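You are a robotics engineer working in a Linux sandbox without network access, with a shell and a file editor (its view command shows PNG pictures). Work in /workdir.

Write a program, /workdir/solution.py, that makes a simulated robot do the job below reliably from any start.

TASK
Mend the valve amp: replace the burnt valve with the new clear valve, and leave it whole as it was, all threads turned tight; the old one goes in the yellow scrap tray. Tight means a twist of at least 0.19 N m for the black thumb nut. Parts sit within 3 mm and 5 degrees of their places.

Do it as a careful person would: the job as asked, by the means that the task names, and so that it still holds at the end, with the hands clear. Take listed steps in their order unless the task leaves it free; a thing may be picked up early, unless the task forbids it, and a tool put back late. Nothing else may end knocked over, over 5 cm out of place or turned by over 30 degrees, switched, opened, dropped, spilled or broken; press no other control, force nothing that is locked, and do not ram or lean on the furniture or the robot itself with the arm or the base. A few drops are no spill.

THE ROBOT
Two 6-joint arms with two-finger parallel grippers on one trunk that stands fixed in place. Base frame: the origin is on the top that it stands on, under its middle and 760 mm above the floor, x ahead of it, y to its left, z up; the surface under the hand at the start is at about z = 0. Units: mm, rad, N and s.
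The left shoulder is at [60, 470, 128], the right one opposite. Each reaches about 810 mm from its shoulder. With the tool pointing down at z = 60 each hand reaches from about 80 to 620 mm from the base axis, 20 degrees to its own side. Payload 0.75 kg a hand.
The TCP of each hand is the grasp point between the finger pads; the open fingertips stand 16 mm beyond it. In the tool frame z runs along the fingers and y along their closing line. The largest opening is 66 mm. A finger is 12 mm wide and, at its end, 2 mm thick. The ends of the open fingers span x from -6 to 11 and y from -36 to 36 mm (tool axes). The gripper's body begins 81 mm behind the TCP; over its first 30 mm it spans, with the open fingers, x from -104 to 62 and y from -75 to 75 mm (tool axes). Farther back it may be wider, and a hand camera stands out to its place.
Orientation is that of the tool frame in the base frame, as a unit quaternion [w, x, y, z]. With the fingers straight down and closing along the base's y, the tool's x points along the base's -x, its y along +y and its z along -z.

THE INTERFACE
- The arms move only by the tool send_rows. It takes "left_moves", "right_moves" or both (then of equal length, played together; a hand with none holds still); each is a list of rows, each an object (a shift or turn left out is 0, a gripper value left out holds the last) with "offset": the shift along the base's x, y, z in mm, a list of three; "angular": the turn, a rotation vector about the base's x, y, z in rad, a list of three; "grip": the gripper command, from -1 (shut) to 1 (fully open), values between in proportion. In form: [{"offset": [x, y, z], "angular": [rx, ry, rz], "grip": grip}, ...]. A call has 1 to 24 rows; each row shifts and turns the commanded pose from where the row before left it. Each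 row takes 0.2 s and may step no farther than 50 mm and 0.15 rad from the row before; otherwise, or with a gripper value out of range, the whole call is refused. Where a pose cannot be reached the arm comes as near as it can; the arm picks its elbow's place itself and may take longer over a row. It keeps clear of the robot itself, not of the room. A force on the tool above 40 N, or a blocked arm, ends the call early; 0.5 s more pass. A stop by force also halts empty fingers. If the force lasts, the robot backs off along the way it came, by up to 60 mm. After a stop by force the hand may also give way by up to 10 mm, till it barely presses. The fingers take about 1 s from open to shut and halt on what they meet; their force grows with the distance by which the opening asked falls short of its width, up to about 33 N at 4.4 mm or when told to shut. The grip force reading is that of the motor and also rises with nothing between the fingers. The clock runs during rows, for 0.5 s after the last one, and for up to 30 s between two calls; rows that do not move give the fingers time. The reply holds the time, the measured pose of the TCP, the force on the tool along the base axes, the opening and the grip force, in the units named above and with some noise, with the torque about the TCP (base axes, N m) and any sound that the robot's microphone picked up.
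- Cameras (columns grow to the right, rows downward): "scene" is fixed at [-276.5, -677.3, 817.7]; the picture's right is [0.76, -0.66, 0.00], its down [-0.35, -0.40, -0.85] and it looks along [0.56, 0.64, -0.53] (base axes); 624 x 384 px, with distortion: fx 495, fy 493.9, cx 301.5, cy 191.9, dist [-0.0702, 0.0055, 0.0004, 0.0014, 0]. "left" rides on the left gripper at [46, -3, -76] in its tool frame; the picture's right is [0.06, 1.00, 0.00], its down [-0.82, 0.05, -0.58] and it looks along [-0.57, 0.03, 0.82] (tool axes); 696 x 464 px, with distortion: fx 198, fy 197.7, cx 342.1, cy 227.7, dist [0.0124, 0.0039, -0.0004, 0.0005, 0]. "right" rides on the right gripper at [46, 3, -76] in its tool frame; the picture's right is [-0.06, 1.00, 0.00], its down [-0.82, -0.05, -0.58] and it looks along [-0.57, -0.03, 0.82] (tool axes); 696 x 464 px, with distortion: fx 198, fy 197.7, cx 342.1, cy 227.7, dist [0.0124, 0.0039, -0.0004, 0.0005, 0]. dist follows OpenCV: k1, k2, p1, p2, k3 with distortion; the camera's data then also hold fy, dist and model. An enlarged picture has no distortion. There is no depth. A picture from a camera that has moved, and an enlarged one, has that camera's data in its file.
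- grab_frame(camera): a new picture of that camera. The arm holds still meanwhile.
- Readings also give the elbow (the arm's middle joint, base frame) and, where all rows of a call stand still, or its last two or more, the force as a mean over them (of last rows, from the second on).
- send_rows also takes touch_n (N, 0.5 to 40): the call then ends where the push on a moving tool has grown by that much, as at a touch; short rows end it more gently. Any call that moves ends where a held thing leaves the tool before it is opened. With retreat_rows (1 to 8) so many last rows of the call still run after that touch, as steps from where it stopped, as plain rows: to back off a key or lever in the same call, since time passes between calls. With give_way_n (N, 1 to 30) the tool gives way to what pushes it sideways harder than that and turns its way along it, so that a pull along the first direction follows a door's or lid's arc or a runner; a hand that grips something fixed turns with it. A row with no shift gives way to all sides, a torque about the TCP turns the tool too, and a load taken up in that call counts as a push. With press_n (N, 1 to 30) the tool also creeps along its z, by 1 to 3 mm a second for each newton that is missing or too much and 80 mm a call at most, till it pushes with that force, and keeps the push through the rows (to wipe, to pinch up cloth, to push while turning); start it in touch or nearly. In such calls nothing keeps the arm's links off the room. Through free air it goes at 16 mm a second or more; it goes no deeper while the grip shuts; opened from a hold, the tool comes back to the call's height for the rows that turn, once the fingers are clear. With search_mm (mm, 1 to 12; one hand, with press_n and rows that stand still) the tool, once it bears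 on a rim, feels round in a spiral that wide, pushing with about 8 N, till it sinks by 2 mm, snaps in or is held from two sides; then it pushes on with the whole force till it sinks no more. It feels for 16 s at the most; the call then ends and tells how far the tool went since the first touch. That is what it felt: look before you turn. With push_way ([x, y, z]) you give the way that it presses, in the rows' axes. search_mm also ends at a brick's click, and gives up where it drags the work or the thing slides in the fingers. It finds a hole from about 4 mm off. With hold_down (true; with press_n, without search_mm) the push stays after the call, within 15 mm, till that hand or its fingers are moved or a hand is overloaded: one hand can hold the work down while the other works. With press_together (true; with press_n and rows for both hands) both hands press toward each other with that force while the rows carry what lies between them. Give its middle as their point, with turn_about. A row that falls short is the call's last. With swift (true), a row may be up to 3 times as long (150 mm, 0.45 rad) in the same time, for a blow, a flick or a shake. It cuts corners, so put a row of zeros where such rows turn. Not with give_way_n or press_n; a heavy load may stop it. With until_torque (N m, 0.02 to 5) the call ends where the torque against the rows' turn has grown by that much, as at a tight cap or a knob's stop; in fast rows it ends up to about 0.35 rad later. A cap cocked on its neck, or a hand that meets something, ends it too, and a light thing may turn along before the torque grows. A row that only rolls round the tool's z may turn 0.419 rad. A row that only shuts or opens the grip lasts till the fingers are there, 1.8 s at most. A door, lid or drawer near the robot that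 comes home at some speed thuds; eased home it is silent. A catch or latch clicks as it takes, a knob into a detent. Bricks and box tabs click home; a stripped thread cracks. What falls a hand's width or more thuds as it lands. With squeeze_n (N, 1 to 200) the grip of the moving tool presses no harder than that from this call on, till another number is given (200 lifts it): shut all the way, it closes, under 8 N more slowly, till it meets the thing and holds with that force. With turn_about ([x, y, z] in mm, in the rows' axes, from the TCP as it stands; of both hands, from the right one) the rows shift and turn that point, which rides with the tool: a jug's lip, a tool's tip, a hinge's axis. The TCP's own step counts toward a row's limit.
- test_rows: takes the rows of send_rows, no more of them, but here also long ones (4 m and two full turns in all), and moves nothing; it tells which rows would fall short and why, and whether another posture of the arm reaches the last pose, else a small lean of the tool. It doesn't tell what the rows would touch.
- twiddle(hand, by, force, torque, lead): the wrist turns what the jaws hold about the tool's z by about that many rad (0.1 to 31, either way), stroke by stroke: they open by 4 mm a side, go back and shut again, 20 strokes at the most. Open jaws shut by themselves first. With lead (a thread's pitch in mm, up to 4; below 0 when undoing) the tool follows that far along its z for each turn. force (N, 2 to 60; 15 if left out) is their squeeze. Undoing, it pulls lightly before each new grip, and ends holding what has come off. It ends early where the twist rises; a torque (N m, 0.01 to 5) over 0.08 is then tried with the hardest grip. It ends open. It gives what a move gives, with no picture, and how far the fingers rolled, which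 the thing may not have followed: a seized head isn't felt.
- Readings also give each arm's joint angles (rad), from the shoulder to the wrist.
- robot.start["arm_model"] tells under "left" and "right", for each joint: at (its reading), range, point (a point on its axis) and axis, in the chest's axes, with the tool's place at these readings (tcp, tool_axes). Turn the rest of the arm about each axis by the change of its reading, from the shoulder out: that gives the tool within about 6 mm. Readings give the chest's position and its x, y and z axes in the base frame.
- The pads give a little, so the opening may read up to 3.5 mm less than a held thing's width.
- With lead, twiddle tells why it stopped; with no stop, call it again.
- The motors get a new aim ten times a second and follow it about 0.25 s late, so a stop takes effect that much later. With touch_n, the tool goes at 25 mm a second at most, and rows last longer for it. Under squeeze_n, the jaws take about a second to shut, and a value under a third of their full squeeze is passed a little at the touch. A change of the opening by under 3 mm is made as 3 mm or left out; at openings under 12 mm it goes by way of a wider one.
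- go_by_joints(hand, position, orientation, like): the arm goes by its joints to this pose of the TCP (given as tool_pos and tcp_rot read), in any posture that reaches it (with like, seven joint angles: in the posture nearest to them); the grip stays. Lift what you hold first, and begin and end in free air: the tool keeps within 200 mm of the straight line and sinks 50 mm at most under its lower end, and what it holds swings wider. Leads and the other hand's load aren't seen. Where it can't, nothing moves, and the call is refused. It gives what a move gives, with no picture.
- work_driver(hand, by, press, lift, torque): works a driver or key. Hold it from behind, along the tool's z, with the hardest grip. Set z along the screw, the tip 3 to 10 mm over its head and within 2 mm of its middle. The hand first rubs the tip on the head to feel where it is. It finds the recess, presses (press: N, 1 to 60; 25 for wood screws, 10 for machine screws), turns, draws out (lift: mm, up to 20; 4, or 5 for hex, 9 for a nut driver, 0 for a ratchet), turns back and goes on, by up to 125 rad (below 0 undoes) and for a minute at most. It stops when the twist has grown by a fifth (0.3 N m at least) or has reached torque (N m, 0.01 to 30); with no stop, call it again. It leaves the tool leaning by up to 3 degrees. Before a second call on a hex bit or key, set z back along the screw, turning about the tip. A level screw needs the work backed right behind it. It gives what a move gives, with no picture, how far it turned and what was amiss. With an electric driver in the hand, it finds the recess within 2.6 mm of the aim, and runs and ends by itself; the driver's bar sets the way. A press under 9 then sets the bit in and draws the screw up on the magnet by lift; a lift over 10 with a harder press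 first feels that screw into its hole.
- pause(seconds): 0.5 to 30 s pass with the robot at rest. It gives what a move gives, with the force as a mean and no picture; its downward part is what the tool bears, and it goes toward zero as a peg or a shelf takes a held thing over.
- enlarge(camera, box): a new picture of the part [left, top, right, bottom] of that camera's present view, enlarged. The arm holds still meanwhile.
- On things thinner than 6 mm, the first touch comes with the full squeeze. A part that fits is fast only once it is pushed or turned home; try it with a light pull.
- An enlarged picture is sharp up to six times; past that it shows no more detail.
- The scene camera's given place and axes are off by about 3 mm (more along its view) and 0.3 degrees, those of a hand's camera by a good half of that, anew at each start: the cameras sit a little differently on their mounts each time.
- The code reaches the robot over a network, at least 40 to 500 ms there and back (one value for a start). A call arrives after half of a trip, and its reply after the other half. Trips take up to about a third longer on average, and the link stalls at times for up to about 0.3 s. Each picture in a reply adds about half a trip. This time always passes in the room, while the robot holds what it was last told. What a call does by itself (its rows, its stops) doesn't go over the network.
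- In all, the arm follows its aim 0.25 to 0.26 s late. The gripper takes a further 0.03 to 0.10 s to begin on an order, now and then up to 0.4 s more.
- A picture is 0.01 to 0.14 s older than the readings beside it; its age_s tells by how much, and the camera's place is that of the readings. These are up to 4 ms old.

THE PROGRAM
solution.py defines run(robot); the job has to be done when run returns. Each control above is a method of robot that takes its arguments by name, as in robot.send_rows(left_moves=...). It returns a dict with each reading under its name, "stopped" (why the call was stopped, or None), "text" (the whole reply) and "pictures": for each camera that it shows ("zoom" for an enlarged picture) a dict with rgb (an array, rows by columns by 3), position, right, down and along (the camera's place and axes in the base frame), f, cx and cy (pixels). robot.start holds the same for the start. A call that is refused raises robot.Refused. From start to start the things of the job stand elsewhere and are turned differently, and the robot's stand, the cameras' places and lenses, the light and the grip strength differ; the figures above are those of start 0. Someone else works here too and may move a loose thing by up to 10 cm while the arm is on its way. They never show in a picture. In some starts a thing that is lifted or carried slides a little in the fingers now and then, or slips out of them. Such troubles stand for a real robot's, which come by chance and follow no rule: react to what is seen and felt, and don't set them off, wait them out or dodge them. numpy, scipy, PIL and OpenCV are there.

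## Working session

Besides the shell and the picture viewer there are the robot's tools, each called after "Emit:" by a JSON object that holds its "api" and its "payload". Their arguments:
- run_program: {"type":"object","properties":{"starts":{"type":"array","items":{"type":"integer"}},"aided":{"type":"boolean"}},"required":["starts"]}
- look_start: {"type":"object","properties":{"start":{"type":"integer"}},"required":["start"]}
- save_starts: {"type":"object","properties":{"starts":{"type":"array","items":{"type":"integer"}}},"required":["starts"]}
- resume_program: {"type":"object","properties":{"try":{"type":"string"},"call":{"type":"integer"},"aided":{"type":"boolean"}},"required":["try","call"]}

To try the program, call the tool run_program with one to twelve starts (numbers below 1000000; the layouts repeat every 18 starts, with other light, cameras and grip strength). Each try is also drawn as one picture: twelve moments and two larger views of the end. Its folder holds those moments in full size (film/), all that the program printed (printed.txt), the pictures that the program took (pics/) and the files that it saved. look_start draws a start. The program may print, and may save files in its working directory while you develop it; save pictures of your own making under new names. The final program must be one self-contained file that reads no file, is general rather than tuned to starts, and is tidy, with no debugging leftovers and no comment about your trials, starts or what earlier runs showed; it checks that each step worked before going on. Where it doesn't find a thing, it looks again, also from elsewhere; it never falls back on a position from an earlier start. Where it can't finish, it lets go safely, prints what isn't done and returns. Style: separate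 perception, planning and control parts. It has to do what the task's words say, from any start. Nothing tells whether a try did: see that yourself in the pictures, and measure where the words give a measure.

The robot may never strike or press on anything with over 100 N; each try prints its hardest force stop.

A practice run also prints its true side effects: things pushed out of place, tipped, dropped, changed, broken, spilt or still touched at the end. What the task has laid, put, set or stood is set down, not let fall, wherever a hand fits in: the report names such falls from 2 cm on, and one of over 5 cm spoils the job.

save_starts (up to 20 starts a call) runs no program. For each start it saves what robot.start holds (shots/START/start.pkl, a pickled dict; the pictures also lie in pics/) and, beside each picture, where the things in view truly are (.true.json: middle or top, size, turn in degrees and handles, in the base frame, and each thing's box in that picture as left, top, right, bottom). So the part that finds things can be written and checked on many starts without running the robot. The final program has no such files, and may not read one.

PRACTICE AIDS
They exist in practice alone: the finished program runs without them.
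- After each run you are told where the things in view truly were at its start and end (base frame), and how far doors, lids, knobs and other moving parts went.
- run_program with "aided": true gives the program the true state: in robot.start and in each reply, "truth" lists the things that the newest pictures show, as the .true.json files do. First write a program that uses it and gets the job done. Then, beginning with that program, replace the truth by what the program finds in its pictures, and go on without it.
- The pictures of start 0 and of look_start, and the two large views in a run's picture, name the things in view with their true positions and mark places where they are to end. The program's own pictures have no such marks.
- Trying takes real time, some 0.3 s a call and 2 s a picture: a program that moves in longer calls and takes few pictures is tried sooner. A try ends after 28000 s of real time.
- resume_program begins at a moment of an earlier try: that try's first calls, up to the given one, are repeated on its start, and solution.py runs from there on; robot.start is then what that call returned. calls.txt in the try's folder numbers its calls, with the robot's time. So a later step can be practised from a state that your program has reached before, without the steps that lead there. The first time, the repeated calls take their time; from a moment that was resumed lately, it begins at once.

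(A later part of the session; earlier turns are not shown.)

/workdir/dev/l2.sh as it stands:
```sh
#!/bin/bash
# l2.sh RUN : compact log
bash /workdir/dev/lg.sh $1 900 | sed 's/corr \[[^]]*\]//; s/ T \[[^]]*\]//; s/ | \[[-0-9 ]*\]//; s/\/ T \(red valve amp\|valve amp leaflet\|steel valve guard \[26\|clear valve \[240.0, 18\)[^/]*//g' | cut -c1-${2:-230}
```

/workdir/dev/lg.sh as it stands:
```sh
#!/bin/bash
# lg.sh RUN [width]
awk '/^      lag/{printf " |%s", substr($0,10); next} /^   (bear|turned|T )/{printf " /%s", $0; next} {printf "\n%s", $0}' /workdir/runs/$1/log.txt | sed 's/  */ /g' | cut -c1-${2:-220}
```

Emit:
{"api": "run_program", "payload": {"starts": [102,109,110,111,112,113,114,115], "aided": true}}

```text
start 102: the program ran to its end; ended at 724 s after 531 calls; force stops 0; side effects: none; picture: runs/039_start102/film.png
truly, at the start (base frame, mm): red valve amp middle [258.0, 150.0, 88.0], turned -90.0 degrees; steel valve guard middle [240.0, 150.0, 146.0], turned -90.0 degrees; clear valve middle [240.0, 186.0, 103.0], turned -90.0 degrees; clear valve middle [220.0, -35.0, 54.0], turned -90.0 degrees; black thumb nut middle [240.0, 242.0, 158.0], turned -90.0 degrees; black thumb nut middle [240.0, 58.0, 158.0], turned -90.0 degrees; burnt valve middle [240.0, 114.0, 103.0], turned -90.0 degrees; amp scrap top [309.0, -82.0, 15.0], turned -90.0 degrees; valve amp leaflet middle [464.0, 356.0, 133.0], turned -90.0 degrees; music box lid middle [268.0, -630.0, 80.0], turned to -0.0 degrees (shut 0.0, open 100.0); coffee mill crank middle [490.0, -383.0, 101.0], turned to 0.0 degrees (shut 0.0, open 360.0); coffee bean jar middle [470.0, -470.0, 50.0], turned -90.0 degrees; music box crank middle [280.0, -657.0, 40.0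], turned to 0.0 degrees (shut 0.0, open 360.0); music box middle [270.0, -630.0, 38.0], turned -90.0 degrees; coffee pot middle [270.0, -263.0, 45.0], turned 90.0 degrees; tea glass middle [450.0, -620.0, 43.0], turned 90.0 degrees
truly, at the end (base frame, mm): red valve amp middle [258.0, 150.0, 88.0], turned -90.0 degrees; steel valve guard middle [240.0, 150.0, 145.0], turned -90.0 degrees; clear valve middle [240.0, 186.0, 103.0], turned -90.0 degrees; clear valve middle [240.0, 114.0, 103.0], turned -90.0 degrees; black thumb nut middle [240.0, 242.0, 158.0], turned -149.0 degrees; black thumb nut middle [240.0, 58.0, 158.0], turned 158.0 degrees; burnt valve middle [311.0, -78.0, 31.0], turned -172.0 degrees; amp scrap top [311.0, -88.0, 15.0], turned -90.0 degrees; music box lid middle [268.0, -630.0, 80.0], turned to -0.0 degrees (shut 0.0, open 100.0); coffee mill crank middle [490.0, -383.0, 101.0], turned to 0.0 degrees (shut 0.0, open 360.0); coffee bean jar middle [470.0, -470.0, 50.0], turned -90.0 degrees; repair work board middle [265.0, 150.0, 13.0], turned -90.0 degrees; soda stand head middle [530.0, 70.0, 385.0], slid to 0.0 (shut 0.0, open 150.0); music box crank middle [280.0, -657.0, 40.0], turned to 0.0 degrees (shut 0.0, open 360.0); music box middle [270.0, -630.0, 38.0], turned -90.0 degrees; coffee pot middle [270.0, -263.0, 45.0], turned 90.0 degrees
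truly, parts that move: music box lid turns from 0 (shut) to 100 (open) degrees: -0 at the start, -0 to -0 on the way, -0 at the end; coffee mill crank turns from 0 (shut) to 360 (open) degrees: 0 at the start, 0 to 0 on the way, 0 at the end; music box crank turns from 0 (shut) to 360 (open) degrees: 0 at the start, 0 to 0 on the way, 0 at the end; soda stand head slides from 0 (shut) to 150 (open) mm: 0 at the start, 0 to 0 on the way, 0 at the end; soda siphon stand gas button slides from 0 (shut) to 6 (open) mm: -0 at the start, -0 to -0 on the way, -0 at the end
The amp is mended.

start 109: the program ran to its end; ended at 686 s after 530 calls; force stops 0; side effects: none; picture: runs/039_start109/film.png
truly, at the start (base frame, mm): red valve amp middle [258.0, 150.0, 88.0], turned -90.0 degrees; steel valve guard middle [240.0, 150.0, 146.0], turned -90.0 degrees; clear valve middle [240.0, 186.0, 103.0], turned -90.0 degrees; clear valve middle [220.0, -35.0, 54.0], turned -90.0 degrees; black thumb nut middle [240.0, 242.0, 158.0], turned -90.0 degrees; black thumb nut middle [240.0, 58.0, 158.0], turned -90.0 degrees; burnt valve middle [240.0, 114.0, 103.0], turned -90.0 degrees; amp scrap top [309.0, -82.0, 15.0], turned -90.0 degrees; music box lid middle [268.0, -630.0, 80.0], turned to -0.0 degrees (shut 0.0, open 100.0); valve amp leaflet middle [464.0, 356.0, 133.0], turned -90.0 degrees; coffee mill crank middle [490.0, -383.0, 101.0], turned to 0.0 degrees (shut 0.0, open 360.0); soda stand head middle [530.0, 70.0, 385.0], slid to 0.0 (shut 0.0, open 150.0); soda siphon stand gas button middle [530.0, 70.0, 411.0], slid to -0.0 (shut 0.0, open 6.0); coffee bean jar middle [470.0, -470.0, 50.0], turned -90.0 degrees; music box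 crank middle [280.0, -657.0, 40.0], turned to 0.0 degrees (shut 0.0, open 360.0); music box middle [270.0, -630.0, 38.0], turned -90.0 degrees
truly, at the end (base frame, mm): red valve amp middle [258.0, 150.0, 88.0], turned -90.0 degrees; steel valve guard middle [240.0, 151.0, 145.0], turned -90.0 degrees; clear valve middle [240.0, 186.0, 103.0], turned -90.0 degrees; clear valve middle [240.0, 114.0, 103.0], turned -90.0 degrees; black thumb nut middle [240.0, 242.0, 158.0], turned -160.0 degrees; black thumb nut middle [240.0, 58.0, 158.0], turned -126.0 degrees; burnt valve middle [310.0, -79.0, 31.0], turned -173.0 degrees; amp scrap top [309.0, -83.0, 15.0], turned -90.0 degrees; music box lid middle [268.0, -630.0, 80.0], turned to -0.0 degrees (shut 0.0, open 100.0); coffee mill crank middle [490.0, -383.0, 101.0], turned to 0.0 degrees (shut 0.0, open 360.0); coffee bean jar middle [470.0, -470.0, 50.0], turned -90.0 degrees; repair work board middle [265.0, 150.0, 13.0], turned -90.0 degrees; music box crank middle [280.0, -657.0, 40.0], turned to 0.0 degrees (shut 0.0, open 360.0); music box middle [270.0, -630.0, 38.0], turned -90.0 degrees; soda stand head middle [530.0, 70.0, 385.0], slid to 0.0 (shut 0.0, open 150.0); coffee pot middle [270.0, -263.0, 45.0], turned 90.0 degrees
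truly, parts that move: music box lid turns from 0 (shut) to 100 (open) degrees: -0 at the start, -0 to -0 on the way, -0 at the end; coffee mill crank turns from 0 (shut) to 360 (open) degrees: 0 at the start, 0 to 0 on the way, 0 at the end; soda stand head slides from 0 (shut) to 150 (open) mm: 0 at the start, 0 to 0 on the way, 0 at the end; soda siphon stand gas button slides from 0 (shut) to 6 (open) mm: -0 at the start, -0 to -0 on the way, -0 at the end; music box crank turns from 0 (shut) to 360 (open) degrees: 0 at the start, 0 to 0 on the way, 0 at the end
Trouble: the guard has left the fingers.
Trouble: the thumb nut has left the fingers.
The amp is mended.

start 110: the program ran to its end; ended at 631 s after 479 calls; force stops 0; side effects: none; picture: runs/039_start110/film.png
truly, at the start (base frame, mm): red valve amp middle [258.0, 150.0, 88.0], turned -90.0 degrees; steel valve guard middle [240.0, 150.0, 146.0], turned -90.0 degrees; clear valve middle [240.0, 186.0, 103.0], turned -90.0 degrees; clear valve middle [220.0, -35.0, 54.0], turned -90.0 degrees; black thumb nut middle [240.0, 242.0, 158.0], turned -90.0 degrees; black thumb nut middle [240.0, 58.0, 158.0], turned -90.0 degrees; burnt valve middle [240.0, 114.0, 103.0], turned -90.0 degrees; amp scrap top [309.0, -82.0, 15.0], turned -90.0 degrees; valve amp leaflet middle [464.0, 356.0, 133.0], turned -90.0 degrees; music box lid middle [268.0, -630.0, 80.0], turned to -0.0 degrees (shut 0.0, open 100.0); coffee mill crank middle [490.0, -383.0, 101.0], turned to 0.0 degrees (shut 0.0, open 360.0); coffee bean jar middle [470.0, -470.0, 50.0], turned -90.0 degrees; coffee pot middle [270.0, -263.0, 45.0], turned 90.0 degrees; music box crank middle [280.0, -657.0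, 40.0], turned to 0.0 degrees (shut 0.0, open 360.0); music box middle [270.0, -630.0, 38.0], turned -90.0 degrees; tea glass middle [450.0, -620.0, 43.0], turned 90.0 degrees
truly, at the end (base frame, mm): red valve amp middle [257.0, 151.0, 88.0], turned -91.0 degrees; steel valve guard middle [239.0, 152.0, 145.0], turned -91.0 degrees; clear valve middle [239.0, 188.0, 103.0], turned -91.0 degrees; clear valve middle [238.0, 116.0, 103.0], turned -90.0 degrees; black thumb nut middle [240.0, 244.0, 158.0], turned -166.0 degrees; black thumb nut middle [237.0, 60.0, 158.0], turned -152.0 degrees; burnt valve middle [309.0, -77.0, 31.0], turned -173.0 degrees; amp scrap top [309.0, -82.0, 15.0], turned -90.0 degrees; music box lid middle [268.0, -630.0, 80.0], turned to -0.0 degrees (shut 0.0, open 100.0); coffee mill crank middle [490.0, -383.0, 101.0], turned to 0.0 degrees (shut 0.0, open 360.0); coffee bean jar middle [470.0, -470.0, 50.0], turned -90.0 degrees; repair work board middle [265.0, 150.0, 13.0], turned -90.0 degrees; coffee pot middle [270.0, -263.0, 45.0], turned 90.0 degrees; music box crank middle [280.0, -657.0, 40.0], turned to 0.0 degrees (shut 0.0, open 360.0); music box middle [270.0, -630.0, 38.0], turned -90.0 degrees; soda stand head middle [530.0, 70.0, 385.0], slid to 0.0 (shut 0.0, open 150.0)
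truly, parts that move: music box lid turns from 0 (shut) to 100 (open) degrees: -0 at the start, -0 to -0 on the way, -0 at the end; coffee mill crank turns from 0 (shut) to 360 (open) degrees: 0 at the start, 0 to 0 on the way, 0 at the end; music box crank turns from 0 (shut) to 360 (open) degrees: 0 at the start, 0 to 0 on the way, 0 at the end; soda stand head slides from 0 (shut) to 150 (open) mm: 0 at the start, 0 to 0 on the way, 0 at the end; soda siphon stand gas button slides from 0 (shut) to 6 (open) mm: -0 at the start, -0 to -0 on the way, -0 at the end
The amp is mended.

start 111: the program ran to its end; ended at 728 s after 493 calls; force stops 0; side effects: none; picture: runs/039_start111/film.png
truly, at the start (base frame, mm): red valve amp middle [258.0, 150.0, 88.0], turned -90.0 degrees; steel valve guard middle [240.0, 150.0, 146.0], turned -90.0 degrees; clear valve middle [240.0, 186.0, 103.0], turned -90.0 degrees; clear valve middle [220.0, -35.0, 54.0], turned -90.0 degrees; black thumb nut middle [240.0, 242.0, 158.0], turned -90.0 degrees; black thumb nut middle [240.0, 58.0, 158.0], turned -90.0 degrees; burnt valve middle [240.0, 114.0, 103.0], turned -90.0 degrees; amp scrap top [309.0, -82.0, 15.0], turned -90.0 degrees; music box lid middle [268.0, -630.0, 80.0], turned to -0.0 degrees (shut 0.0, open 100.0); valve amp leaflet middle [464.0, 356.0, 133.0], turned -90.0 degrees; coffee mill crank middle [490.0, -383.0, 101.0], turned to 0.0 degrees (shut 0.0, open 360.0); coffee bean jar middle [470.0, -470.0, 50.0], turned -90.0 degrees; soda stand head middle [530.0, 70.0, 385.0], slid to 0.0 (shut 0.0, open 150.0); soda siphon stand gas button middle [530.0, 70.0, 411.0], slid to -0.0 (shut 0.0, open 6.0); music box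 crank middle [280.0, -657.0, 40.0], turned to 0.0 degrees (shut 0.0, open 360.0); music box middle [270.0, -630.0, 38.0], turned -90.0 degrees
truly, at the end (base frame, mm): red valve amp middle [258.0, 150.0, 88.0], turned -90.0 degrees; steel valve guard middle [241.0, 149.0, 145.0], turned -90.0 degrees; clear valve middle [240.0, 186.0, 103.0], turned -90.0 degrees; clear valve middle [240.0, 114.0, 103.0], turned -90.0 degrees; black thumb nut middle [240.0, 242.0, 158.0], turned -153.0 degrees; black thumb nut middle [240.0, 58.0, 158.0], turned -154.0 degrees; burnt valve middle [308.0, -77.0, 31.0], turned -172.0 degrees; amp scrap top [309.0, -83.0, 15.0], turned -90.0 degrees; music box lid middle [268.0, -630.0, 80.0], turned to -0.0 degrees (shut 0.0, open 100.0); coffee mill crank middle [490.0, -383.0, 101.0], turned to 0.0 degrees (shut 0.0, open 360.0); coffee bean jar middle [470.0, -470.0, 50.0], turned -90.0 degrees; repair work board middle [265.0, 150.0, 13.0], turned -90.0 degrees; music box crank middle [280.0, -657.0, 40.0], turned to 0.0 degrees (shut 0.0, open 360.0); soda stand head middle [530.0, 70.0, 385.0], slid to 0.0 (shut 0.0, open 150.0); music box middle [270.0, -630.0, 38.0], turned -90.0 degrees; coffee pot middle [270.0, -263.0, 45.0], turned 90.0 degrees
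truly, parts that move: music box lid turns from 0 (shut) to 100 (open) degrees: -0 at the start, -0 to -0 on the way, -0 at the end; coffee mill crank turns from 0 (shut) to 360 (open) degrees: 0 at the start, 0 to 0 on the way, 0 at the end; soda stand head slides from 0 (shut) to 150 (open) mm: 0 at the start, 0 to 0 on the way, 0 at the end; soda siphon stand gas button slides from 0 (shut) to 6 (open) mm: -0 at the start, -0 to -0 on the way, -0 at the end; music box crank turns from 0 (shut) to 360 (open) degrees: 0 at the start, 0 to 0 on the way, 0 at the end
The amp is mended.

start 112: the program ran to its end; ended at 828 s after 555 calls; force stops 0; side effects: none; picture: runs/039_start112/film.png
truly, at the start (base frame, mm): red valve amp middle [258.0, 150.0, 88.0], turned -90.0 degrees; steel valve guard middle [240.0, 150.0, 146.0], turned -90.0 degrees; clear valve middle [240.0, 186.0, 103.0], turned -90.0 degrees; clear valve middle [220.0, -35.0, 54.0], turned -90.0 degrees; black thumb nut middle [240.0, 242.0, 158.0], turned -90.0 degrees; black thumb nut middle [240.0, 58.0, 158.0], turned -90.0 degrees; burnt valve middle [240.0, 114.0, 103.0], turned -90.0 degrees; amp scrap top [309.0, -82.0, 15.0], turned -90.0 degrees; music box lid middle [268.0, -630.0, 80.0], turned to -0.0 degrees (shut 0.0, open 100.0); valve amp leaflet middle [464.0, 356.0, 133.0], turned -90.0 degrees; coffee mill crank middle [490.0, -383.0, 101.0], turned to 0.0 degrees (shut 0.0, open 360.0); coffee bean jar middle [470.0, -470.0, 50.0], turned -90.0 degrees; coffee pot middle [270.0, -263.0, 45.0], turned 90.0 degrees; music box crank middle [280.0, -657.0, 40.0], turned to 0.0 degrees (shut 0.0, open 360.0); music box middle [270.0, -630.0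, 38.0], turned -90.0 degrees; soda stand head middle [530.0, 70.0, 385.0], slid to 0.0 (shut 0.0, open 150.0)
truly, at the end (base frame, mm): red valve amp middle [258.0, 150.0, 88.0], turned -90.0 degrees; steel valve guard middle [241.0, 149.0, 145.0], turned -90.0 degrees; clear valve middle [240.0, 186.0, 103.0], turned -90.0 degrees; clear valve middle [240.0, 114.0, 103.0], turned -90.0 degrees; black thumb nut middle [240.0, 242.0, 158.0], turned -175.0 degrees; black thumb nut middle [240.0, 58.0, 158.0], turned -146.0 degrees; burnt valve middle [308.0, -78.0, 31.0], turned -174.0 degrees; amp scrap top [311.0, -90.0, 15.0], turned -90.0 degrees; music box lid middle [268.0, -630.0, 80.0], turned to -0.0 degrees (shut 0.0, open 100.0); coffee mill crank middle [490.0, -383.0, 101.0], turned to 0.0 degrees (shut 0.0, open 360.0); coffee bean jar middle [470.0, -470.0, 50.0], turned -90.0 degrees; repair work board middle [265.0, 150.0, 13.0], turned -90.0 degrees; coffee pot middle [270.0, -263.0, 45.0], turned 90.0 degrees; soda stand head middle [530.0, 70.0, 385.0], slid to 0.0 (shut 0.0, open 150.0); music box crank middle [280.0, -657.0, 40.0], turned to 0.0 degrees (shut 0.0, open 360.0); music box middle [270.0, -630.0, 38.0], turned -90.0 degrees
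truly, parts that move: music box lid turns from 0 (shut) to 100 (open) degrees: -0 at the start, -0 to -0 on the way, -0 at the end; coffee mill crank turns from 0 (shut) to 360 (open) degrees: 0 at the start, 0 to 0 on the way, 0 at the end; music box crank turns from 0 (shut) to 360 (open) degrees: 0 at the start, 0 to 0 on the way, 0 at the end; soda stand head slides from 0 (shut) to 150 (open) mm: 0 at the start, 0 to 0 on the way, 0 at the end; soda siphon stand gas button slides from 0 (shut) to 6 (open) mm: -0 at the start, -0 to -0 on the way, -0 at the end
Trouble: the thumb nut has left the fingers.
Trouble: the thumb nut is not where it should be.
The amp is mended.

start 113: the program ran to its end; ended at 782 s after 586 calls; force stops 0; side effects: none; picture: runs/039_start113/film.png
truly, at the start (base frame, mm): red valve amp middle [258.0, 150.0, 88.0], turned -90.0 degrees; steel valve guard middle [240.0, 150.0, 146.0], turned -90.0 degrees; clear valve middle [240.0, 186.0, 103.0], turned -90.0 degrees; clear valve middle [220.0, -35.0, 54.0], turned -90.0 degrees; black thumb nut middle [240.0, 242.0, 158.0], turned -90.0 degrees; black thumb nut middle [240.0, 58.0, 158.0], turned -90.0 degrees; burnt valve middle [240.0, 114.0, 103.0], turned -90.0 degrees; amp scrap top [309.0, -82.0, 15.0], turned -90.0 degrees; valve amp leaflet middle [464.0, 356.0, 133.0], turned -90.0 degrees; music box lid middle [268.0, -630.0, 80.0], turned to -0.0 degrees (shut 0.0, open 100.0); coffee mill crank middle [490.0, -383.0, 101.0], turned to 0.0 degrees (shut 0.0, open 360.0); coffee bean jar middle [470.0, -470.0, 50.0], turned -90.0 degrees; soda stand head middle [530.0, 70.0, 385.0], slid to 0.0 (shut 0.0, open 150.0); soda siphon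 stand gas button middle [530.0, 70.0, 411.0], slid to -0.0 (shut 0.0, open 6.0); music box crank middle [280.0, -657.0, 40.0], turned to 0.0 degrees (shut 0.0, open 360.0); coffee pot middle [270.0, -263.0, 45.0], turned 90.0 degrees
truly, at the end (base frame, mm): red valve amp middle [258.0, 150.0, 88.0], turned -90.0 degrees; steel valve guard middle [241.0, 149.0, 145.0], turned -90.0 degrees; clear valve middle [240.0, 186.0, 103.0], turned -90.0 degrees; clear valve middle [240.0, 114.0, 103.0], turned -90.0 degrees; black thumb nut middle [240.0, 242.0, 158.0], turned -147.0 degrees; black thumb nut middle [240.0, 58.0, 158.0], turned -139.0 degrees; burnt valve middle [311.0, -73.0, 30.0], turned -173.0 degrees; amp scrap top [309.0, -82.0, 15.0], turned -90.0 degrees; music box lid middle [268.0, -630.0, 80.0], turned to -0.0 degrees (shut 0.0, open 100.0); coffee mill crank middle [490.0, -383.0, 101.0], turned to 0.0 degrees (shut 0.0, open 360.0); coffee bean jar middle [470.0, -470.0, 50.0], turned -90.0 degrees; repair work board middle [265.0, 150.0, 13.0], turned -90.0 degrees; coffee pot middle [270.0, -263.0, 45.0], turned 90.0 degrees; music box crank middle [280.0, -657.0, 40.0], turned to 0.0 degrees (shut 0.0, open 360.0); music box middle [270.0, -630.0, 38.0], turned -90.0 degrees; soda stand head middle [530.0, 70.0, 385.0], slid to 0.0 (shut 0.0, open 150.0)
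truly, parts that move: music box lid turns from 0 (shut) to 100 (open) degrees: -0 at the start, -0 to -0 on the way, -0 at the end; coffee mill crank turns from 0 (shut) to 360 (open) degrees: 0 at the start, 0 to 0 on the way, 0 at the end; soda stand head slides from 0 (shut) to 150 (open) mm: 0 at the start, 0 to 0 on the way, 0 at the end; soda siphon stand gas button slides from 0 (shut) to 6 (open) mm: -0 at the start, -0 to -0 on the way, -0 at the end; music box crank turns from 0 (shut) to 360 (open) degrees: 0 at the start, 0 to 0 on the way, 0 at the end
Trouble: the thumb nut is not where it should be.
The amp is mended.

start 114: the program ran to its end; ended at 730 s after 556 calls; force stops 0; side effects: none; picture: runs/039_start114/film.png
truly, at the start (base frame, mm): red valve amp middle [258.0, 150.0, 88.0], turned -90.0 degrees; steel valve guard middle [240.0, 150.0, 146.0], turned -90.0 degrees; clear valve middle [240.0, 186.0, 103.0], turned -90.0 degrees; clear valve middle [220.0, -35.0, 54.0], turned -90.0 degrees; black thumb nut middle [240.0, 242.0, 158.0], turned -90.0 degrees; black thumb nut middle [240.0, 58.0, 158.0], turned -90.0 degrees; burnt valve middle [240.0, 114.0, 103.0], turned -90.0 degrees; amp scrap top [309.0, -82.0, 15.0], turned -90.0 degrees; valve amp leaflet middle [464.0, 356.0, 133.0], turned -90.0 degrees; music box lid middle [268.0, -630.0, 80.0], turned to -0.0 degrees (shut 0.0, open 100.0); coffee mill crank middle [490.0, -383.0, 101.0], turned to 0.0 degrees (shut 0.0, open 360.0); coffee bean jar middle [470.0, -470.0, 50.0], turned -90.0 degrees; music box crank middle [280.0, -657.0, 40.0], turned to 0.0 degrees (shut 0.0, open 360.0); music box middle [270.0, -630.0, 38.0], turned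 -90.0 degrees; coffee pot middle [270.0, -263.0, 45.0], turned 90.0 degrees; tea glass middle [450.0, -620.0, 43.0], turned 90.0 degrees
truly, at the end (base frame, mm): red valve amp middle [258.0, 150.0, 88.0], turned -90.0 degrees; steel valve guard middle [240.0, 150.0, 145.0], turned -90.0 degrees; clear valve middle [240.0, 186.0, 103.0], turned -90.0 degrees; clear valve middle [240.0, 114.0, 103.0], turned -90.0 degrees; black thumb nut middle [240.0, 242.0, 158.0], turned -134.0 degrees; black thumb nut middle [240.0, 58.0, 158.0], turned -131.0 degrees; burnt valve middle [310.0, -81.0, 30.0], turned -173.0 degrees; amp scrap top [309.0, -83.0, 15.0], turned -90.0 degrees; music box lid middle [268.0, -630.0, 80.0], turned to -0.0 degrees (shut 0.0, open 100.0); coffee mill crank middle [490.0, -383.0, 101.0], turned to 0.0 degrees (shut 0.0, open 360.0); coffee bean jar middle [470.0, -470.0, 50.0], turned -90.0 degrees; repair work board middle [265.0, 150.0, 13.0], turned -90.0 degrees; music box crank middle [280.0, -657.0, 40.0], turned to 0.0 degrees (shut 0.0, open 360.0); music box middle [270.0, -630.0, 38.0], turned -90.0 degrees; soda stand head middle [530.0, 70.0, 385.0], slid to 0.0 (shut 0.0, open 150.0); coffee pot middle [270.0, -263.0, 45.0], turned 90.0 degrees
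truly, parts that move: music box lid turns from 0 (shut) to 100 (open) degrees: -0 at the start, -0 to -0 on the way, -0 at the end; coffee mill crank turns from 0 (shut) to 360 (open) degrees: 0 at the start, 0 to 0 on the way, 0 at the end; music box crank turns from 0 (shut) to 360 (open) degrees: 0 at the start, 0 to 0 on the way, 0 at the end; soda stand head slides from 0 (shut) to 150 (open) mm: 0 at the start, 0 to 0 on the way, 0 at the end; soda siphon stand gas button slides from 0 (shut) to 6 (open) mm: -0 at the start, -0 to -0 on the way, -0 at the end
Trouble: the thumb nut is not where it should be.
The amp is mended.

start 115: the program ran to its end; ended at 688 s after 476 calls; force stops 0; side effects: none; picture: runs/039_start115/film.png
truly, at the start (base frame, mm): red valve amp middle [258.0, 150.0, 88.0], turned -90.0 degrees; steel valve guard middle [240.0, 150.0, 146.0], turned -90.0 degrees; clear valve middle [240.0, 186.0, 103.0], turned -90.0 degrees; clear valve middle [220.0, -35.0, 54.0], turned -90.0 degrees; black thumb nut middle [240.0, 242.0, 158.0], turned -90.0 degrees; black thumb nut middle [240.0, 58.0, 158.0], turned -90.0 degrees; burnt valve middle [240.0, 114.0, 103.0], turned -90.0 degrees; amp scrap top [309.0, -82.0, 15.0], turned -90.0 degrees; valve amp leaflet middle [464.0, 356.0, 133.0], turned -90.0 degrees; music box lid middle [268.0, -630.0, 80.0], turned to -0.0 degrees (shut 0.0, open 100.0); coffee mill crank middle [490.0, -383.0, 101.0], turned to 0.0 degrees (shut 0.0, open 360.0); coffee bean jar middle [470.0, -470.0, 50.0], turned -90.0 degrees; music box crank middle [280.0, -657.0, 40.0], turned to 0.0 degrees (shut 0.0, open 360.0); music box middle [270.0, -630.0, 38.0], turned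 -90.0 degrees; coffee pot middle [270.0, -263.0, 45.0], turned 90.0 degrees; tea glass middle [450.0, -620.0, 43.0], turned 90.0 degrees
truly, at the end (base frame, mm): red valve amp middle [258.0, 150.0, 88.0], turned -90.0 degrees; steel valve guard middle [241.0, 150.0, 145.0], turned -90.0 degrees; clear valve middle [240.0, 186.0, 103.0], turned -90.0 degrees; clear valve middle [240.0, 114.0, 103.0], turned -89.0 degrees; black thumb nut middle [241.0, 242.0, 158.0], turned -143.0 degrees; black thumb nut middle [240.0, 58.0, 158.0], turned -137.0 degrees; burnt valve middle [313.0, -78.0, 31.0], turned 158.0 degrees; amp scrap top [309.0, -82.0, 15.0], turned -90.0 degrees; music box lid middle [268.0, -630.0, 80.0], turned to -0.0 degrees (shut 0.0, open 100.0); coffee mill crank middle [490.0, -383.0, 101.0], turned to 0.0 degrees (shut 0.0, open 360.0); coffee bean jar middle [470.0, -470.0, 50.0], turned -90.0 degrees; repair work board middle [265.0, 150.0, 13.0], turned -90.0 degrees; soda stand head middle [530.0, 70.0, 385.0], slid to 0.0 (shut 0.0, open 150.0); music box crank middle [280.0, -657.0, 40.0], turned to 0.0 degrees (shut 0.0, open 360.0); music box middle [270.0, -630.0, 38.0], turned -90.0 degrees; coffee pot middle [270.0, -263.0, 45.0], turned 90.0 degrees
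truly, parts that move: music box lid turns from 0 (shut) to 100 (open) degrees: -0 at the start, -0 to -0 on the way, -0 at the end; coffee mill crank turns from 0 (shut) to 360 (open) degrees: 0 at the start, 0 to 0 on the way, 0 at the end; music box crank turns from 0 (shut) to 360 (open) degrees: 0 at the start, 0 to 0 on the way, 0 at the end; soda stand head slides from 0 (shut) to 150 (open) mm: 0 at the start, 0 to 0 on the way, 0 at the end; soda siphon stand gas button slides from 0 (shut) to 6 (open) mm: -0 at the start, -0 to -0 on the way, -0 at the end
The amp is mended.
```

```bash
cd /workdir && for r in 109 112 113 114; do echo "=========== $r"; bash dev/l2.sh 039_start$r 200 | grep -n -B7 -A16 TROUBLE | grep -v "^--$" | cut -c1-210; done | head -170
```

```text
=========== 109
379-- lift
380-#258 2r [3.5 -2.1 10.0] 0.00 t 349.1 p [267.0 347.0 32.4] J6 0.529 F [-0.4 -0.5 -3.7] op 47.6 26.1
381-#259 2r [-0.6 1.5 20.5] 0.01 t 350.1 p [266.7 348.5 52.1] J6 0.529 F [-0.5 0.5 -3.9] op 47.6 25.8
382-#260 look board:23/0.96 amp:27/0.89 guard:438/0.97 nut0:56/0.98 nut1:9/0.89 | hand [-1.2 195.5 43.3 -0.4 -0.5 -0.1]  | held [-1.1 195.5 38.5 -0.5 -0.2 89.9] grip [0.1 0.1 4.8 -0.1 0.2 -90.0] 
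383-- insert
384-- travel
385-#261 5r [-1.9 5.0 153.0] 0.03 t 352.3 p [268.0 349.7 182.2] J6 0.527 F [-0.3 -1.3 -2.8] op 14.4 0.1 STOP stopped in row 5 (left hand): the held thing left the tool; the commanded pose is now the measu
386:!! TROUBLE Trouble the guard has left the fingers
387-- retreat
388-#262 1r [0.0 0.0 0.0] 0.00 g30 t 353.5 p [267.9 349.6 182.3] J6 0.527 F [-0.7 0.8 -0.6] op 30.4 0.1
389-#263 2r [0.0 0.0 19.6] 0.00 t 354.4 p [266.7 350.0 197.2] J6 0.527 F [-0.1 -0.2 -2.5] op 30.4 0.1
390-#264 go_by_joints t 355.2 p [266.9 350.2 196.9] J6 0.527 F [0.3 -0.3 1.9] op 30.4 0.1 
391-- survey
392-#265 1r [0.0 0.0 0.0] 0.00 g66 t 356.4 p [266.7 350.5 195.6] J6 0.527 F [0.1 -0.9 2.1] op 65.5 0.0
393-- travel
394-#266 10r [-14.1 -200.5 135.0] 0.03 t 359.0 p [254.8 150.9 326.6] J6 1.005 F [-2.8 5.1 -4.3] op 65.5 0.0
395- discover True [259.7 142.7 11.0 0.1 0.0 -1.2] [-0.0 -0.1 -0.0 0.0 0.0 -0.0] [0.1 -0.0 -0.5 3.7 0.3 1.6]
396-== STEP 8 put the guard back call 267
397-- reach
398-- spot
399-#268 look board:75/0.95 amp:157/0.82 nut0:32/0.91 nut1:33/0.94 v1:22/0.55 new:22/0.82 | hand [-16.0 2.3 318.3 0.2 -0.0 0.0] 
400- confirm True [262.8 331.7 23.7 -2.1 1.8 84.4] mid [262.8 331.7 23.7] 
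401-- travel
402-#270 14r [12.1 194.2 -270.8] -0.14 t 363.1 p [264.7 344.2 60.3] J6 0.429 F [0.2 -1.3 0.8] op 65.5 0.0
458-- lift
459-#311 2r [2.1 -0.4 8.7] -0.00 t 407.6 p [230.2 424.3 34.0] J6 0.023 F [0.2 -0.5 -2.9] op 23.8 0.4
460-#312 2r [0.3 0.3 21.5] 0.00 t 408.6 p [229.9 425.4 54.0] J6 0.023 F [0.3 1.5 -3.2] op 22.6 19.5
461-#313 look board:53/1.00 nut0:52/0.94 nut1:34/0.94 | hand [-37.2 270.4 44.3 0.6 0.6 -15.3]  | held [-35.0 269.7 25.7 0.4 -0.1 -120.0] grip [0.5 -2.1 18.6 -1.1 0.0 104.8] / T black thumb nut [230.0, 420
462-- insert
463-- travel
464-#314 18r [6.8 -364.9 144.0] -0.75 t 410.9 p [234.6 397.7 205.8] J6 0.091 F [-1.1 -0.8 -1.2] op 0.0 25.8 STOP stopped in row 7 (left hand): the held thing left the tool; the commanded pose is now the m
465:!! TROUBLE Trouble the thumb nut has left the fingers
466-- retreat
467-#315 1r [0.0 0.0 0.0] 0.00 g16 t 411.9 p [234.4 397.2 205.5] J6 0.091 F [-0.4 0.0 -0.5] op 16.0 0.1
468-#316 go_by_joints t 412.7 p [234.0 397.5 204.9] J6 0.091 F [2.0 -1.2 2.4] op 16.0 0.2 
469-- survey
470-#317 1r [0.0 0.0 0.0] 0.00 g66 t 414.0 p [233.9 398.4 204.2] J6 0.093 F [2.2 0.3 2.4] op 65.9 0.0
471-- travel
472-#318 11r [18.0 -245.7 126.4] 0.36 t 416.9 p [252.7 153.1 324.5] J6 1.011 F [-1.9 4.9 -3.9] op 65.9 0.0
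473- discover True [259.5 143.1 10.8 0.1 0.0 -1.2] [-0.2 -0.0 -0.1 0.0 0.0 -0.1] [0.1 -0.0 -0.5 3.7 0.3 1.6]
474-== STEP 9 screw the first thumb nut tight call 319
475-- spot
476-#320 look board:73/1.00 amp:91/0.75 guard:210/0.85 nut1:33/0.82 | hand [-17.8 3.9 316.0 0.4 0.2 0.3] 
477- confirm True [232.1 414.3 11.4 -0.5 -0.0 -121.0] mid [232.1 414.3 11.4] / T black thumb nut [270.0, 420.0, 17.0] -115.0 0 / T black thumb nut [231.0, 420.0, 17.0] -73.0 0
478- offset nut0 361.8 -140.9 0.5
479-- reach
480-- travel
481-#322 2r [-0.0 1.9 0.6] -0.00 t 418.6 p [252.7 152.8 325.0] J6 1.011 F [-0.9 3.2 -4.2] op 65.9 0.1
=========== 112
103-#68 2r [0.3 -1.1 10.8] -0.00 t 118.2 p [236.9 55.2 216.7] J6 2.850 F [-2.9 5.6 -2.3] op 22.4 19.2
104-#69 look board:68/0.87 amp:98/0.74 guard:150/1.00 nut0:42/0.83 nut1:28/0.54 new:27/0.67 | hand [-25.8 -92.3 205.9 -0.7 -0.4 98.3]  | held [-25.8 -92.5 186.9 -0.7 -0.1 0.5] grip [-0.0 -0.1 19.1 -0.0 -0
105-- park
106-- travel
107-#70 2r [-1.1 2.1 3.1] 0.00 t 119.9 p [236.4 55.5 216.9] J6 2.852 F [0.6 -0.2 -0.3] op 22.4 19.4
108-#71 8r [0.0 0.0 0.0] -2.99 t 122.3 p [236.6 55.9 216.3] J6 -0.131 F [-1.4 2.1 -1.5] op 22.4 18.7
109-#72 18r [-0.5 363.2 -163.2] 0.91 t 127.1 p [235.1 418.9 63.2] J6 -0.152 F [0.0 -1.3 0.9] op 0.0 19.1 STOP stopped in row 18 (left hand): the held thing left the tool; the commanded pose is now the mea
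110:!! TROUBLE Trouble the thumb nut has left the fingers
111-- retreat
112-#73 1r [0.0 0.0 0.0] 0.00 g16 t 128.3 p [234.9 419.1 63.0] J6 -0.155 F [0.6 -0.3 0.0] op 16.0 0.0
113-#74 14r [0.0 0.0 139.9] 0.00 t 131.8 p [235.6 418.7 198.8] J6 -0.143 F [0.3 1.3 -1.8] op 16.0 0.1
114-#75 go_by_joints t 132.8 p [235.2 418.7 198.5] J6 -0.143 F [1.1 -0.3 1.3] op 16.0 0.0 
115-- survey
116-#76 1r [0.0 0.0 0.0] 0.00 g66 t 134.4 p [234.9 418.7 197.6] J6 -0.143 F [1.2 -0.4 1.8] op 65.4 0.1
117-- travel
118-#77 2r [1.5 -0.5 13.0] 0.00 t 135.6 p [234.7 418.7 205.1] J6 -0.143 F [0.2 0.5 -3.0] op 65.4 0.1
119-#78 3r [0.0 0.0 0.0] 1.15 t 137.0 p [234.3 418.9 206.0] J6 0.998 F [0.2 0.3 -1.4] op 65.4 0.1
120-#79 12r [8.4 -269.0 124.2] -0.78 t 140.2 p [246.2 150.9 329.1] J6 1.019 F [-2.2 4.1 -3.3] op 65.4 0.0
121- discover True [262.9 149.1 11.7 0.0 -0.0 -0.4] [-0.2 0.3 -0.0 0.0 0.0 0.0] [0.3 0.3 -0.7 -0.6 1.4 1.3]
122-== STEP 1 take off the first thumb nut call 80
123-- spot
124-#81 look board:71/1.00 amp:95/0.86 guard:208/0.98 nut1:33/0.52 new:14/0.64 | hand [-17.4 4.3 318.7 -0.3 -0.2 0.5] 
125- not shown nut0 78/0.08
126- patches nut0 ['[180 269 20]', '[267 121 161]', '[237 39 161]', '[272 206 161]']
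190-- reach
191-- travel
192-#127 16r [-118.3 268.1 -230.0] -0.25 t 189.5 p [227.1 417.4 65.4] J6 -0.009 F [0.2 -1.8 2.1] op 65.4 0.0
193-#128 1r [0.0 0.0 0.0] 0.00 g40 t 191.3 p [226.8 417.7 63.1] J6 -0.007 F [0.2 -0.9 1.3] op 40.2 0.2
194-#129 look board:76/0.97 nut0:57/0.04 | hand [-37.0 268.4 52.2 -0.5 -0.3 -15.3] 
195-#130 look nut0:157/0.01 | hand [-37.1 268.3 52.1 -0.5 -0.3 -15.3] 
196- not shown nut0 157/0.01
197:!! TROUBLE Trouble the thumb nut is not where it should be
198-- retreat
199-#131 1r [0.0 0.0 0.0] 0.00 g56 t 193.6 p [226.7 417.4 63.1] J6 -0.014 F [1.7 -1.5 0.5] op 56.2 0.1
200-#132 14r [0.0 0.0 139.7] 0.00 t 197.2 p [225.4 418.3 197.9] J6 0.005 F [0.5 -0.2 -2.9] op 56.2 0.0
201-#133 go_by_joints t 198.2 p [224.7 418.6 197.5] J6 0.005 F [0.4 0.1 1.4] op 56.2 0.2 
202-- survey
203-#134 1r [0.0 0.0 0.0] 0.00 g66 t 199.3 p [225.1 418.5 196.8] J6 0.005 F [-0.2 -0.3 2.0] op 65.9 0.1
204-- travel
205-#135 2r [3.6 -0.6 11.9] 0.01 t 200.5 p [226.5 419.0 202.7] J6 0.014 F [0.7 0.5 -3.2] op 65.9 0.0
206-#136 3r [0.0 0.0 0.0] 1.00 t 201.9 p [226.3 419.1 203.7] J6 1.002 F [-0.8 1.1 -2.1] op 65.9 0.0
207-#137 12r [15.7 -270.8 122.4] -0.75 t 205.1 p [246.7 148.7 324.9] J6 1.023 F [-1.6 4.3 -3.8] op 65.9 0.1
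208- discover True [261.5 150.3 12.6 0.1 0.0 -0.2] [-0.1 -0.1 -0.0 0.0 0.0 0.0] [0.3 0.1 -0.6 -0.6 1.5 1.6]
209-== STEP 1 take off the first thumb nut call 138
210-- spot
211-#139 look board:72/0.99 amp:94/0.88 guard:208/0.99 nut1:34/0.50 new:14/0.57 | hand [-16.8 2.1 314.8 0.3 0.2 0.6] 
212- not shown nut0 47/0.00
213- patches nut0 ['[265 122 162]', '[191 343 21]', '[235 39 162]', '[249 -33 24]']
=========== 113
117-- release
118-#79 2r [6.6 -0.7 7.4] -0.00 t 124.7 p [234.4 412.4 31.5] J6 -0.145 F [2.5 0.3 -1.7] op 22.4 18.5 / bear 0 [-1.2 0.5 -0.4 0.1 0.4 0.0]
119-#80 1r [0.0 0.0 0.0] 0.00 g40 t 125.7 p [234.5 411.3 31.9] J6 -0.148 F [-1.1 0.6 1.1] op 40.6 0.0
120-#81 5r [4.3 -3.2 39.8] 0.00 t 127.3 p [236.8 409.8 68.4] J6 -0.141 F [-0.7 1.1 -2.3] op 40.6 0.1
121-#82 look board:73/0.81 nut0:55/0.36 | hand [-26.2 265.1 55.8 -1.1 -1.6 -21.0] 
122-#83 look board:9/0.00 nut0:153/0.24 | hand [-26.3 265.2 55.8 -1.1 -1.6 -21.0] 
123- not shown nut0 153/0.24
124:!! TROUBLE Trouble the thumb nut is not where it should be
125-- retreat
126-#84 1r [0.0 0.0 0.0] 0.00 g57 t 129.0 p [237.2 409.9 69.4] J6 -0.140 F [-0.1 0.6 -2.7] op 56.3 0.0
127-#85 14r [0.0 0.0 136.1] 0.00 t 132.4 p [240.1 410.0 204.3] J6 -0.106 F [-1.5 0.4 -2.5] op 56.3 0.0
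128-#86 go_by_joints t 133.3 p [239.7 410.1 204.2] J6 -0.105 F [0.5 0.5 1.5] op 56.3 0.0 
129-- survey
130-#87 1r [0.0 0.0 0.0] 0.00 g66 t 134.3 p [239.4 410.1 203.5] J6 -0.105 F [0.3 0.0 1.9] op 66.1 0.0
131-- travel
132-#88 2r [3.4 -1.7 6.5] 0.00 t 135.4 p [239.9 409.7 204.8] J6 -0.099 F [-0.8 1.5 -2.0] op 66.1 0.0
133-#89 3r [0.0 0.0 0.0] 1.09 t 136.7 p [240.1 408.7 204.9] J6 0.981 F [-0.9 1.0 -2.0] op 66.1 0.1
134-#90 12r [-3.3 -263.2 123.6] -0.79 t 139.7 p [241.8 146.6 326.4] J6 1.000 F [-2.0 4.6 -3.8] op 66.1 0.1
135- discover True [264.9 151.4 11.9 -0.1 0.1 0.2] [-0.1 0.6 0.0 0.0 0.0 0.0] [0.7 0.8 -0.5 -3.3 1.1 2.7]
136-== STEP 1 take off the first thumb nut call 91
137-- spot
138-#92 look board:70/1.00 amp:93/0.88 guard:209/0.92 nut1:34/0.50 new:14/0.64 | hand [-19.0 -2.6 311.7 0.5 0.1 -0.1] 
139- confirm True [233.4 416.1 10.5 -0.6 -0.0 -120.5] mid [233.4 416.1 10.5] / T black thumb nut [240.0, 242.0, 158.0] -90.0 0 / T black thumb nut [235.0, 416.0, 17.0] -91.0 0
140- offset nut0 358.2 -142.3 0.4
=========== 114
608-- reach
609-- travel
610-#419 18r [23.7 355.9 -158.1] 0.89 t 565.5 p [266.0 420.3 67.0] J6 0.075 F [1.2 0.5 1.1] op 40.3 0.0
611-#420 1r [0.0 0.0 0.0] 0.00 g40 t 566.3 p [266.1 420.2 65.5] J6 0.075 F [0.7 -0.5 2.2] op 40.3 0.1
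612-#421 look board:33/1.00 nut1:54/0.04 | hand [0.7 267.6 54.2 -0.6 -0.7 -14.7] 
613-#422 look board:8/1.00 nut1:153/0.02 | hand [0.6 267.4 54.2 -0.6 -0.7 -14.7] 
614- not shown nut1 153/0.02
615:!! TROUBLE Trouble the thumb nut is not where it should be
616-- retreat
617-#423 1r [0.0 0.0 0.0] 0.00 g56 t 567.9 p [265.7 420.7 65.2] J6 0.075 F [0.4 0.0 1.2] op 56.1 0.1
618-#424 14r [0.0 0.0 138.5] 0.00 t 571.3 p [264.2 421.1 195.4] J6 0.073 F [-0.2 -0.1 -2.2] op 56.1 0.1
619-#425 go_by_joints t 572.1 p [263.6 421.3 194.8] J6 0.073 F [1.2 -0.2 1.8] op 56.1 0.1 
620-- survey
621-#426 1r [0.0 0.0 0.0] 0.00 g66 t 573.1 p [263.9 421.2 193.6] J6 0.073 F [-0.4 1.4 1.5] op 66.0 0.0
622-- travel
623-#427 2r [0.9 -0.4 15.2] -0.00 t 574.2 p [263.4 421.4 203.2] J6 0.073 F [0.1 0.4 -2.8] op 66.0 0.0
624-#428 3r [0.0 0.0 0.0] 1.05 t 575.6 p [263.2 420.8 203.8] J6 1.119 F [0.4 0.1 -0.7] op 66.0 0.0
625-#429 12r [-13.6 -264.2 122.0] -0.79 t 578.7 p [252.8 158.0 325.0] J6 1.122 F [-2.1 4.8 -3.7] op 66.0 0.0
626- discover True [276.4 152.3 12.1 0.0 0.1 0.7] [-0.3 -0.0 -0.0 0.0 0.0 -0.1] [-0.9 0.1 -0.3 0.6 -1.8 -5.9]
627-== STEP 10 screw the second thumb nut tight call 430
628-- spot
629-#431 look board:74/0.96 amp:94/0.90 guard:208/0.92 nut0:34/0.59 | hand [-17.2 2.3 313.8 0.3 0.1 0.1] 
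630- not shown nut1 47/0.00
631- patches nut1 ['[281 123 161]', '[218 156 161]', '[269 -28 20]', '[267 -31 24]']
```

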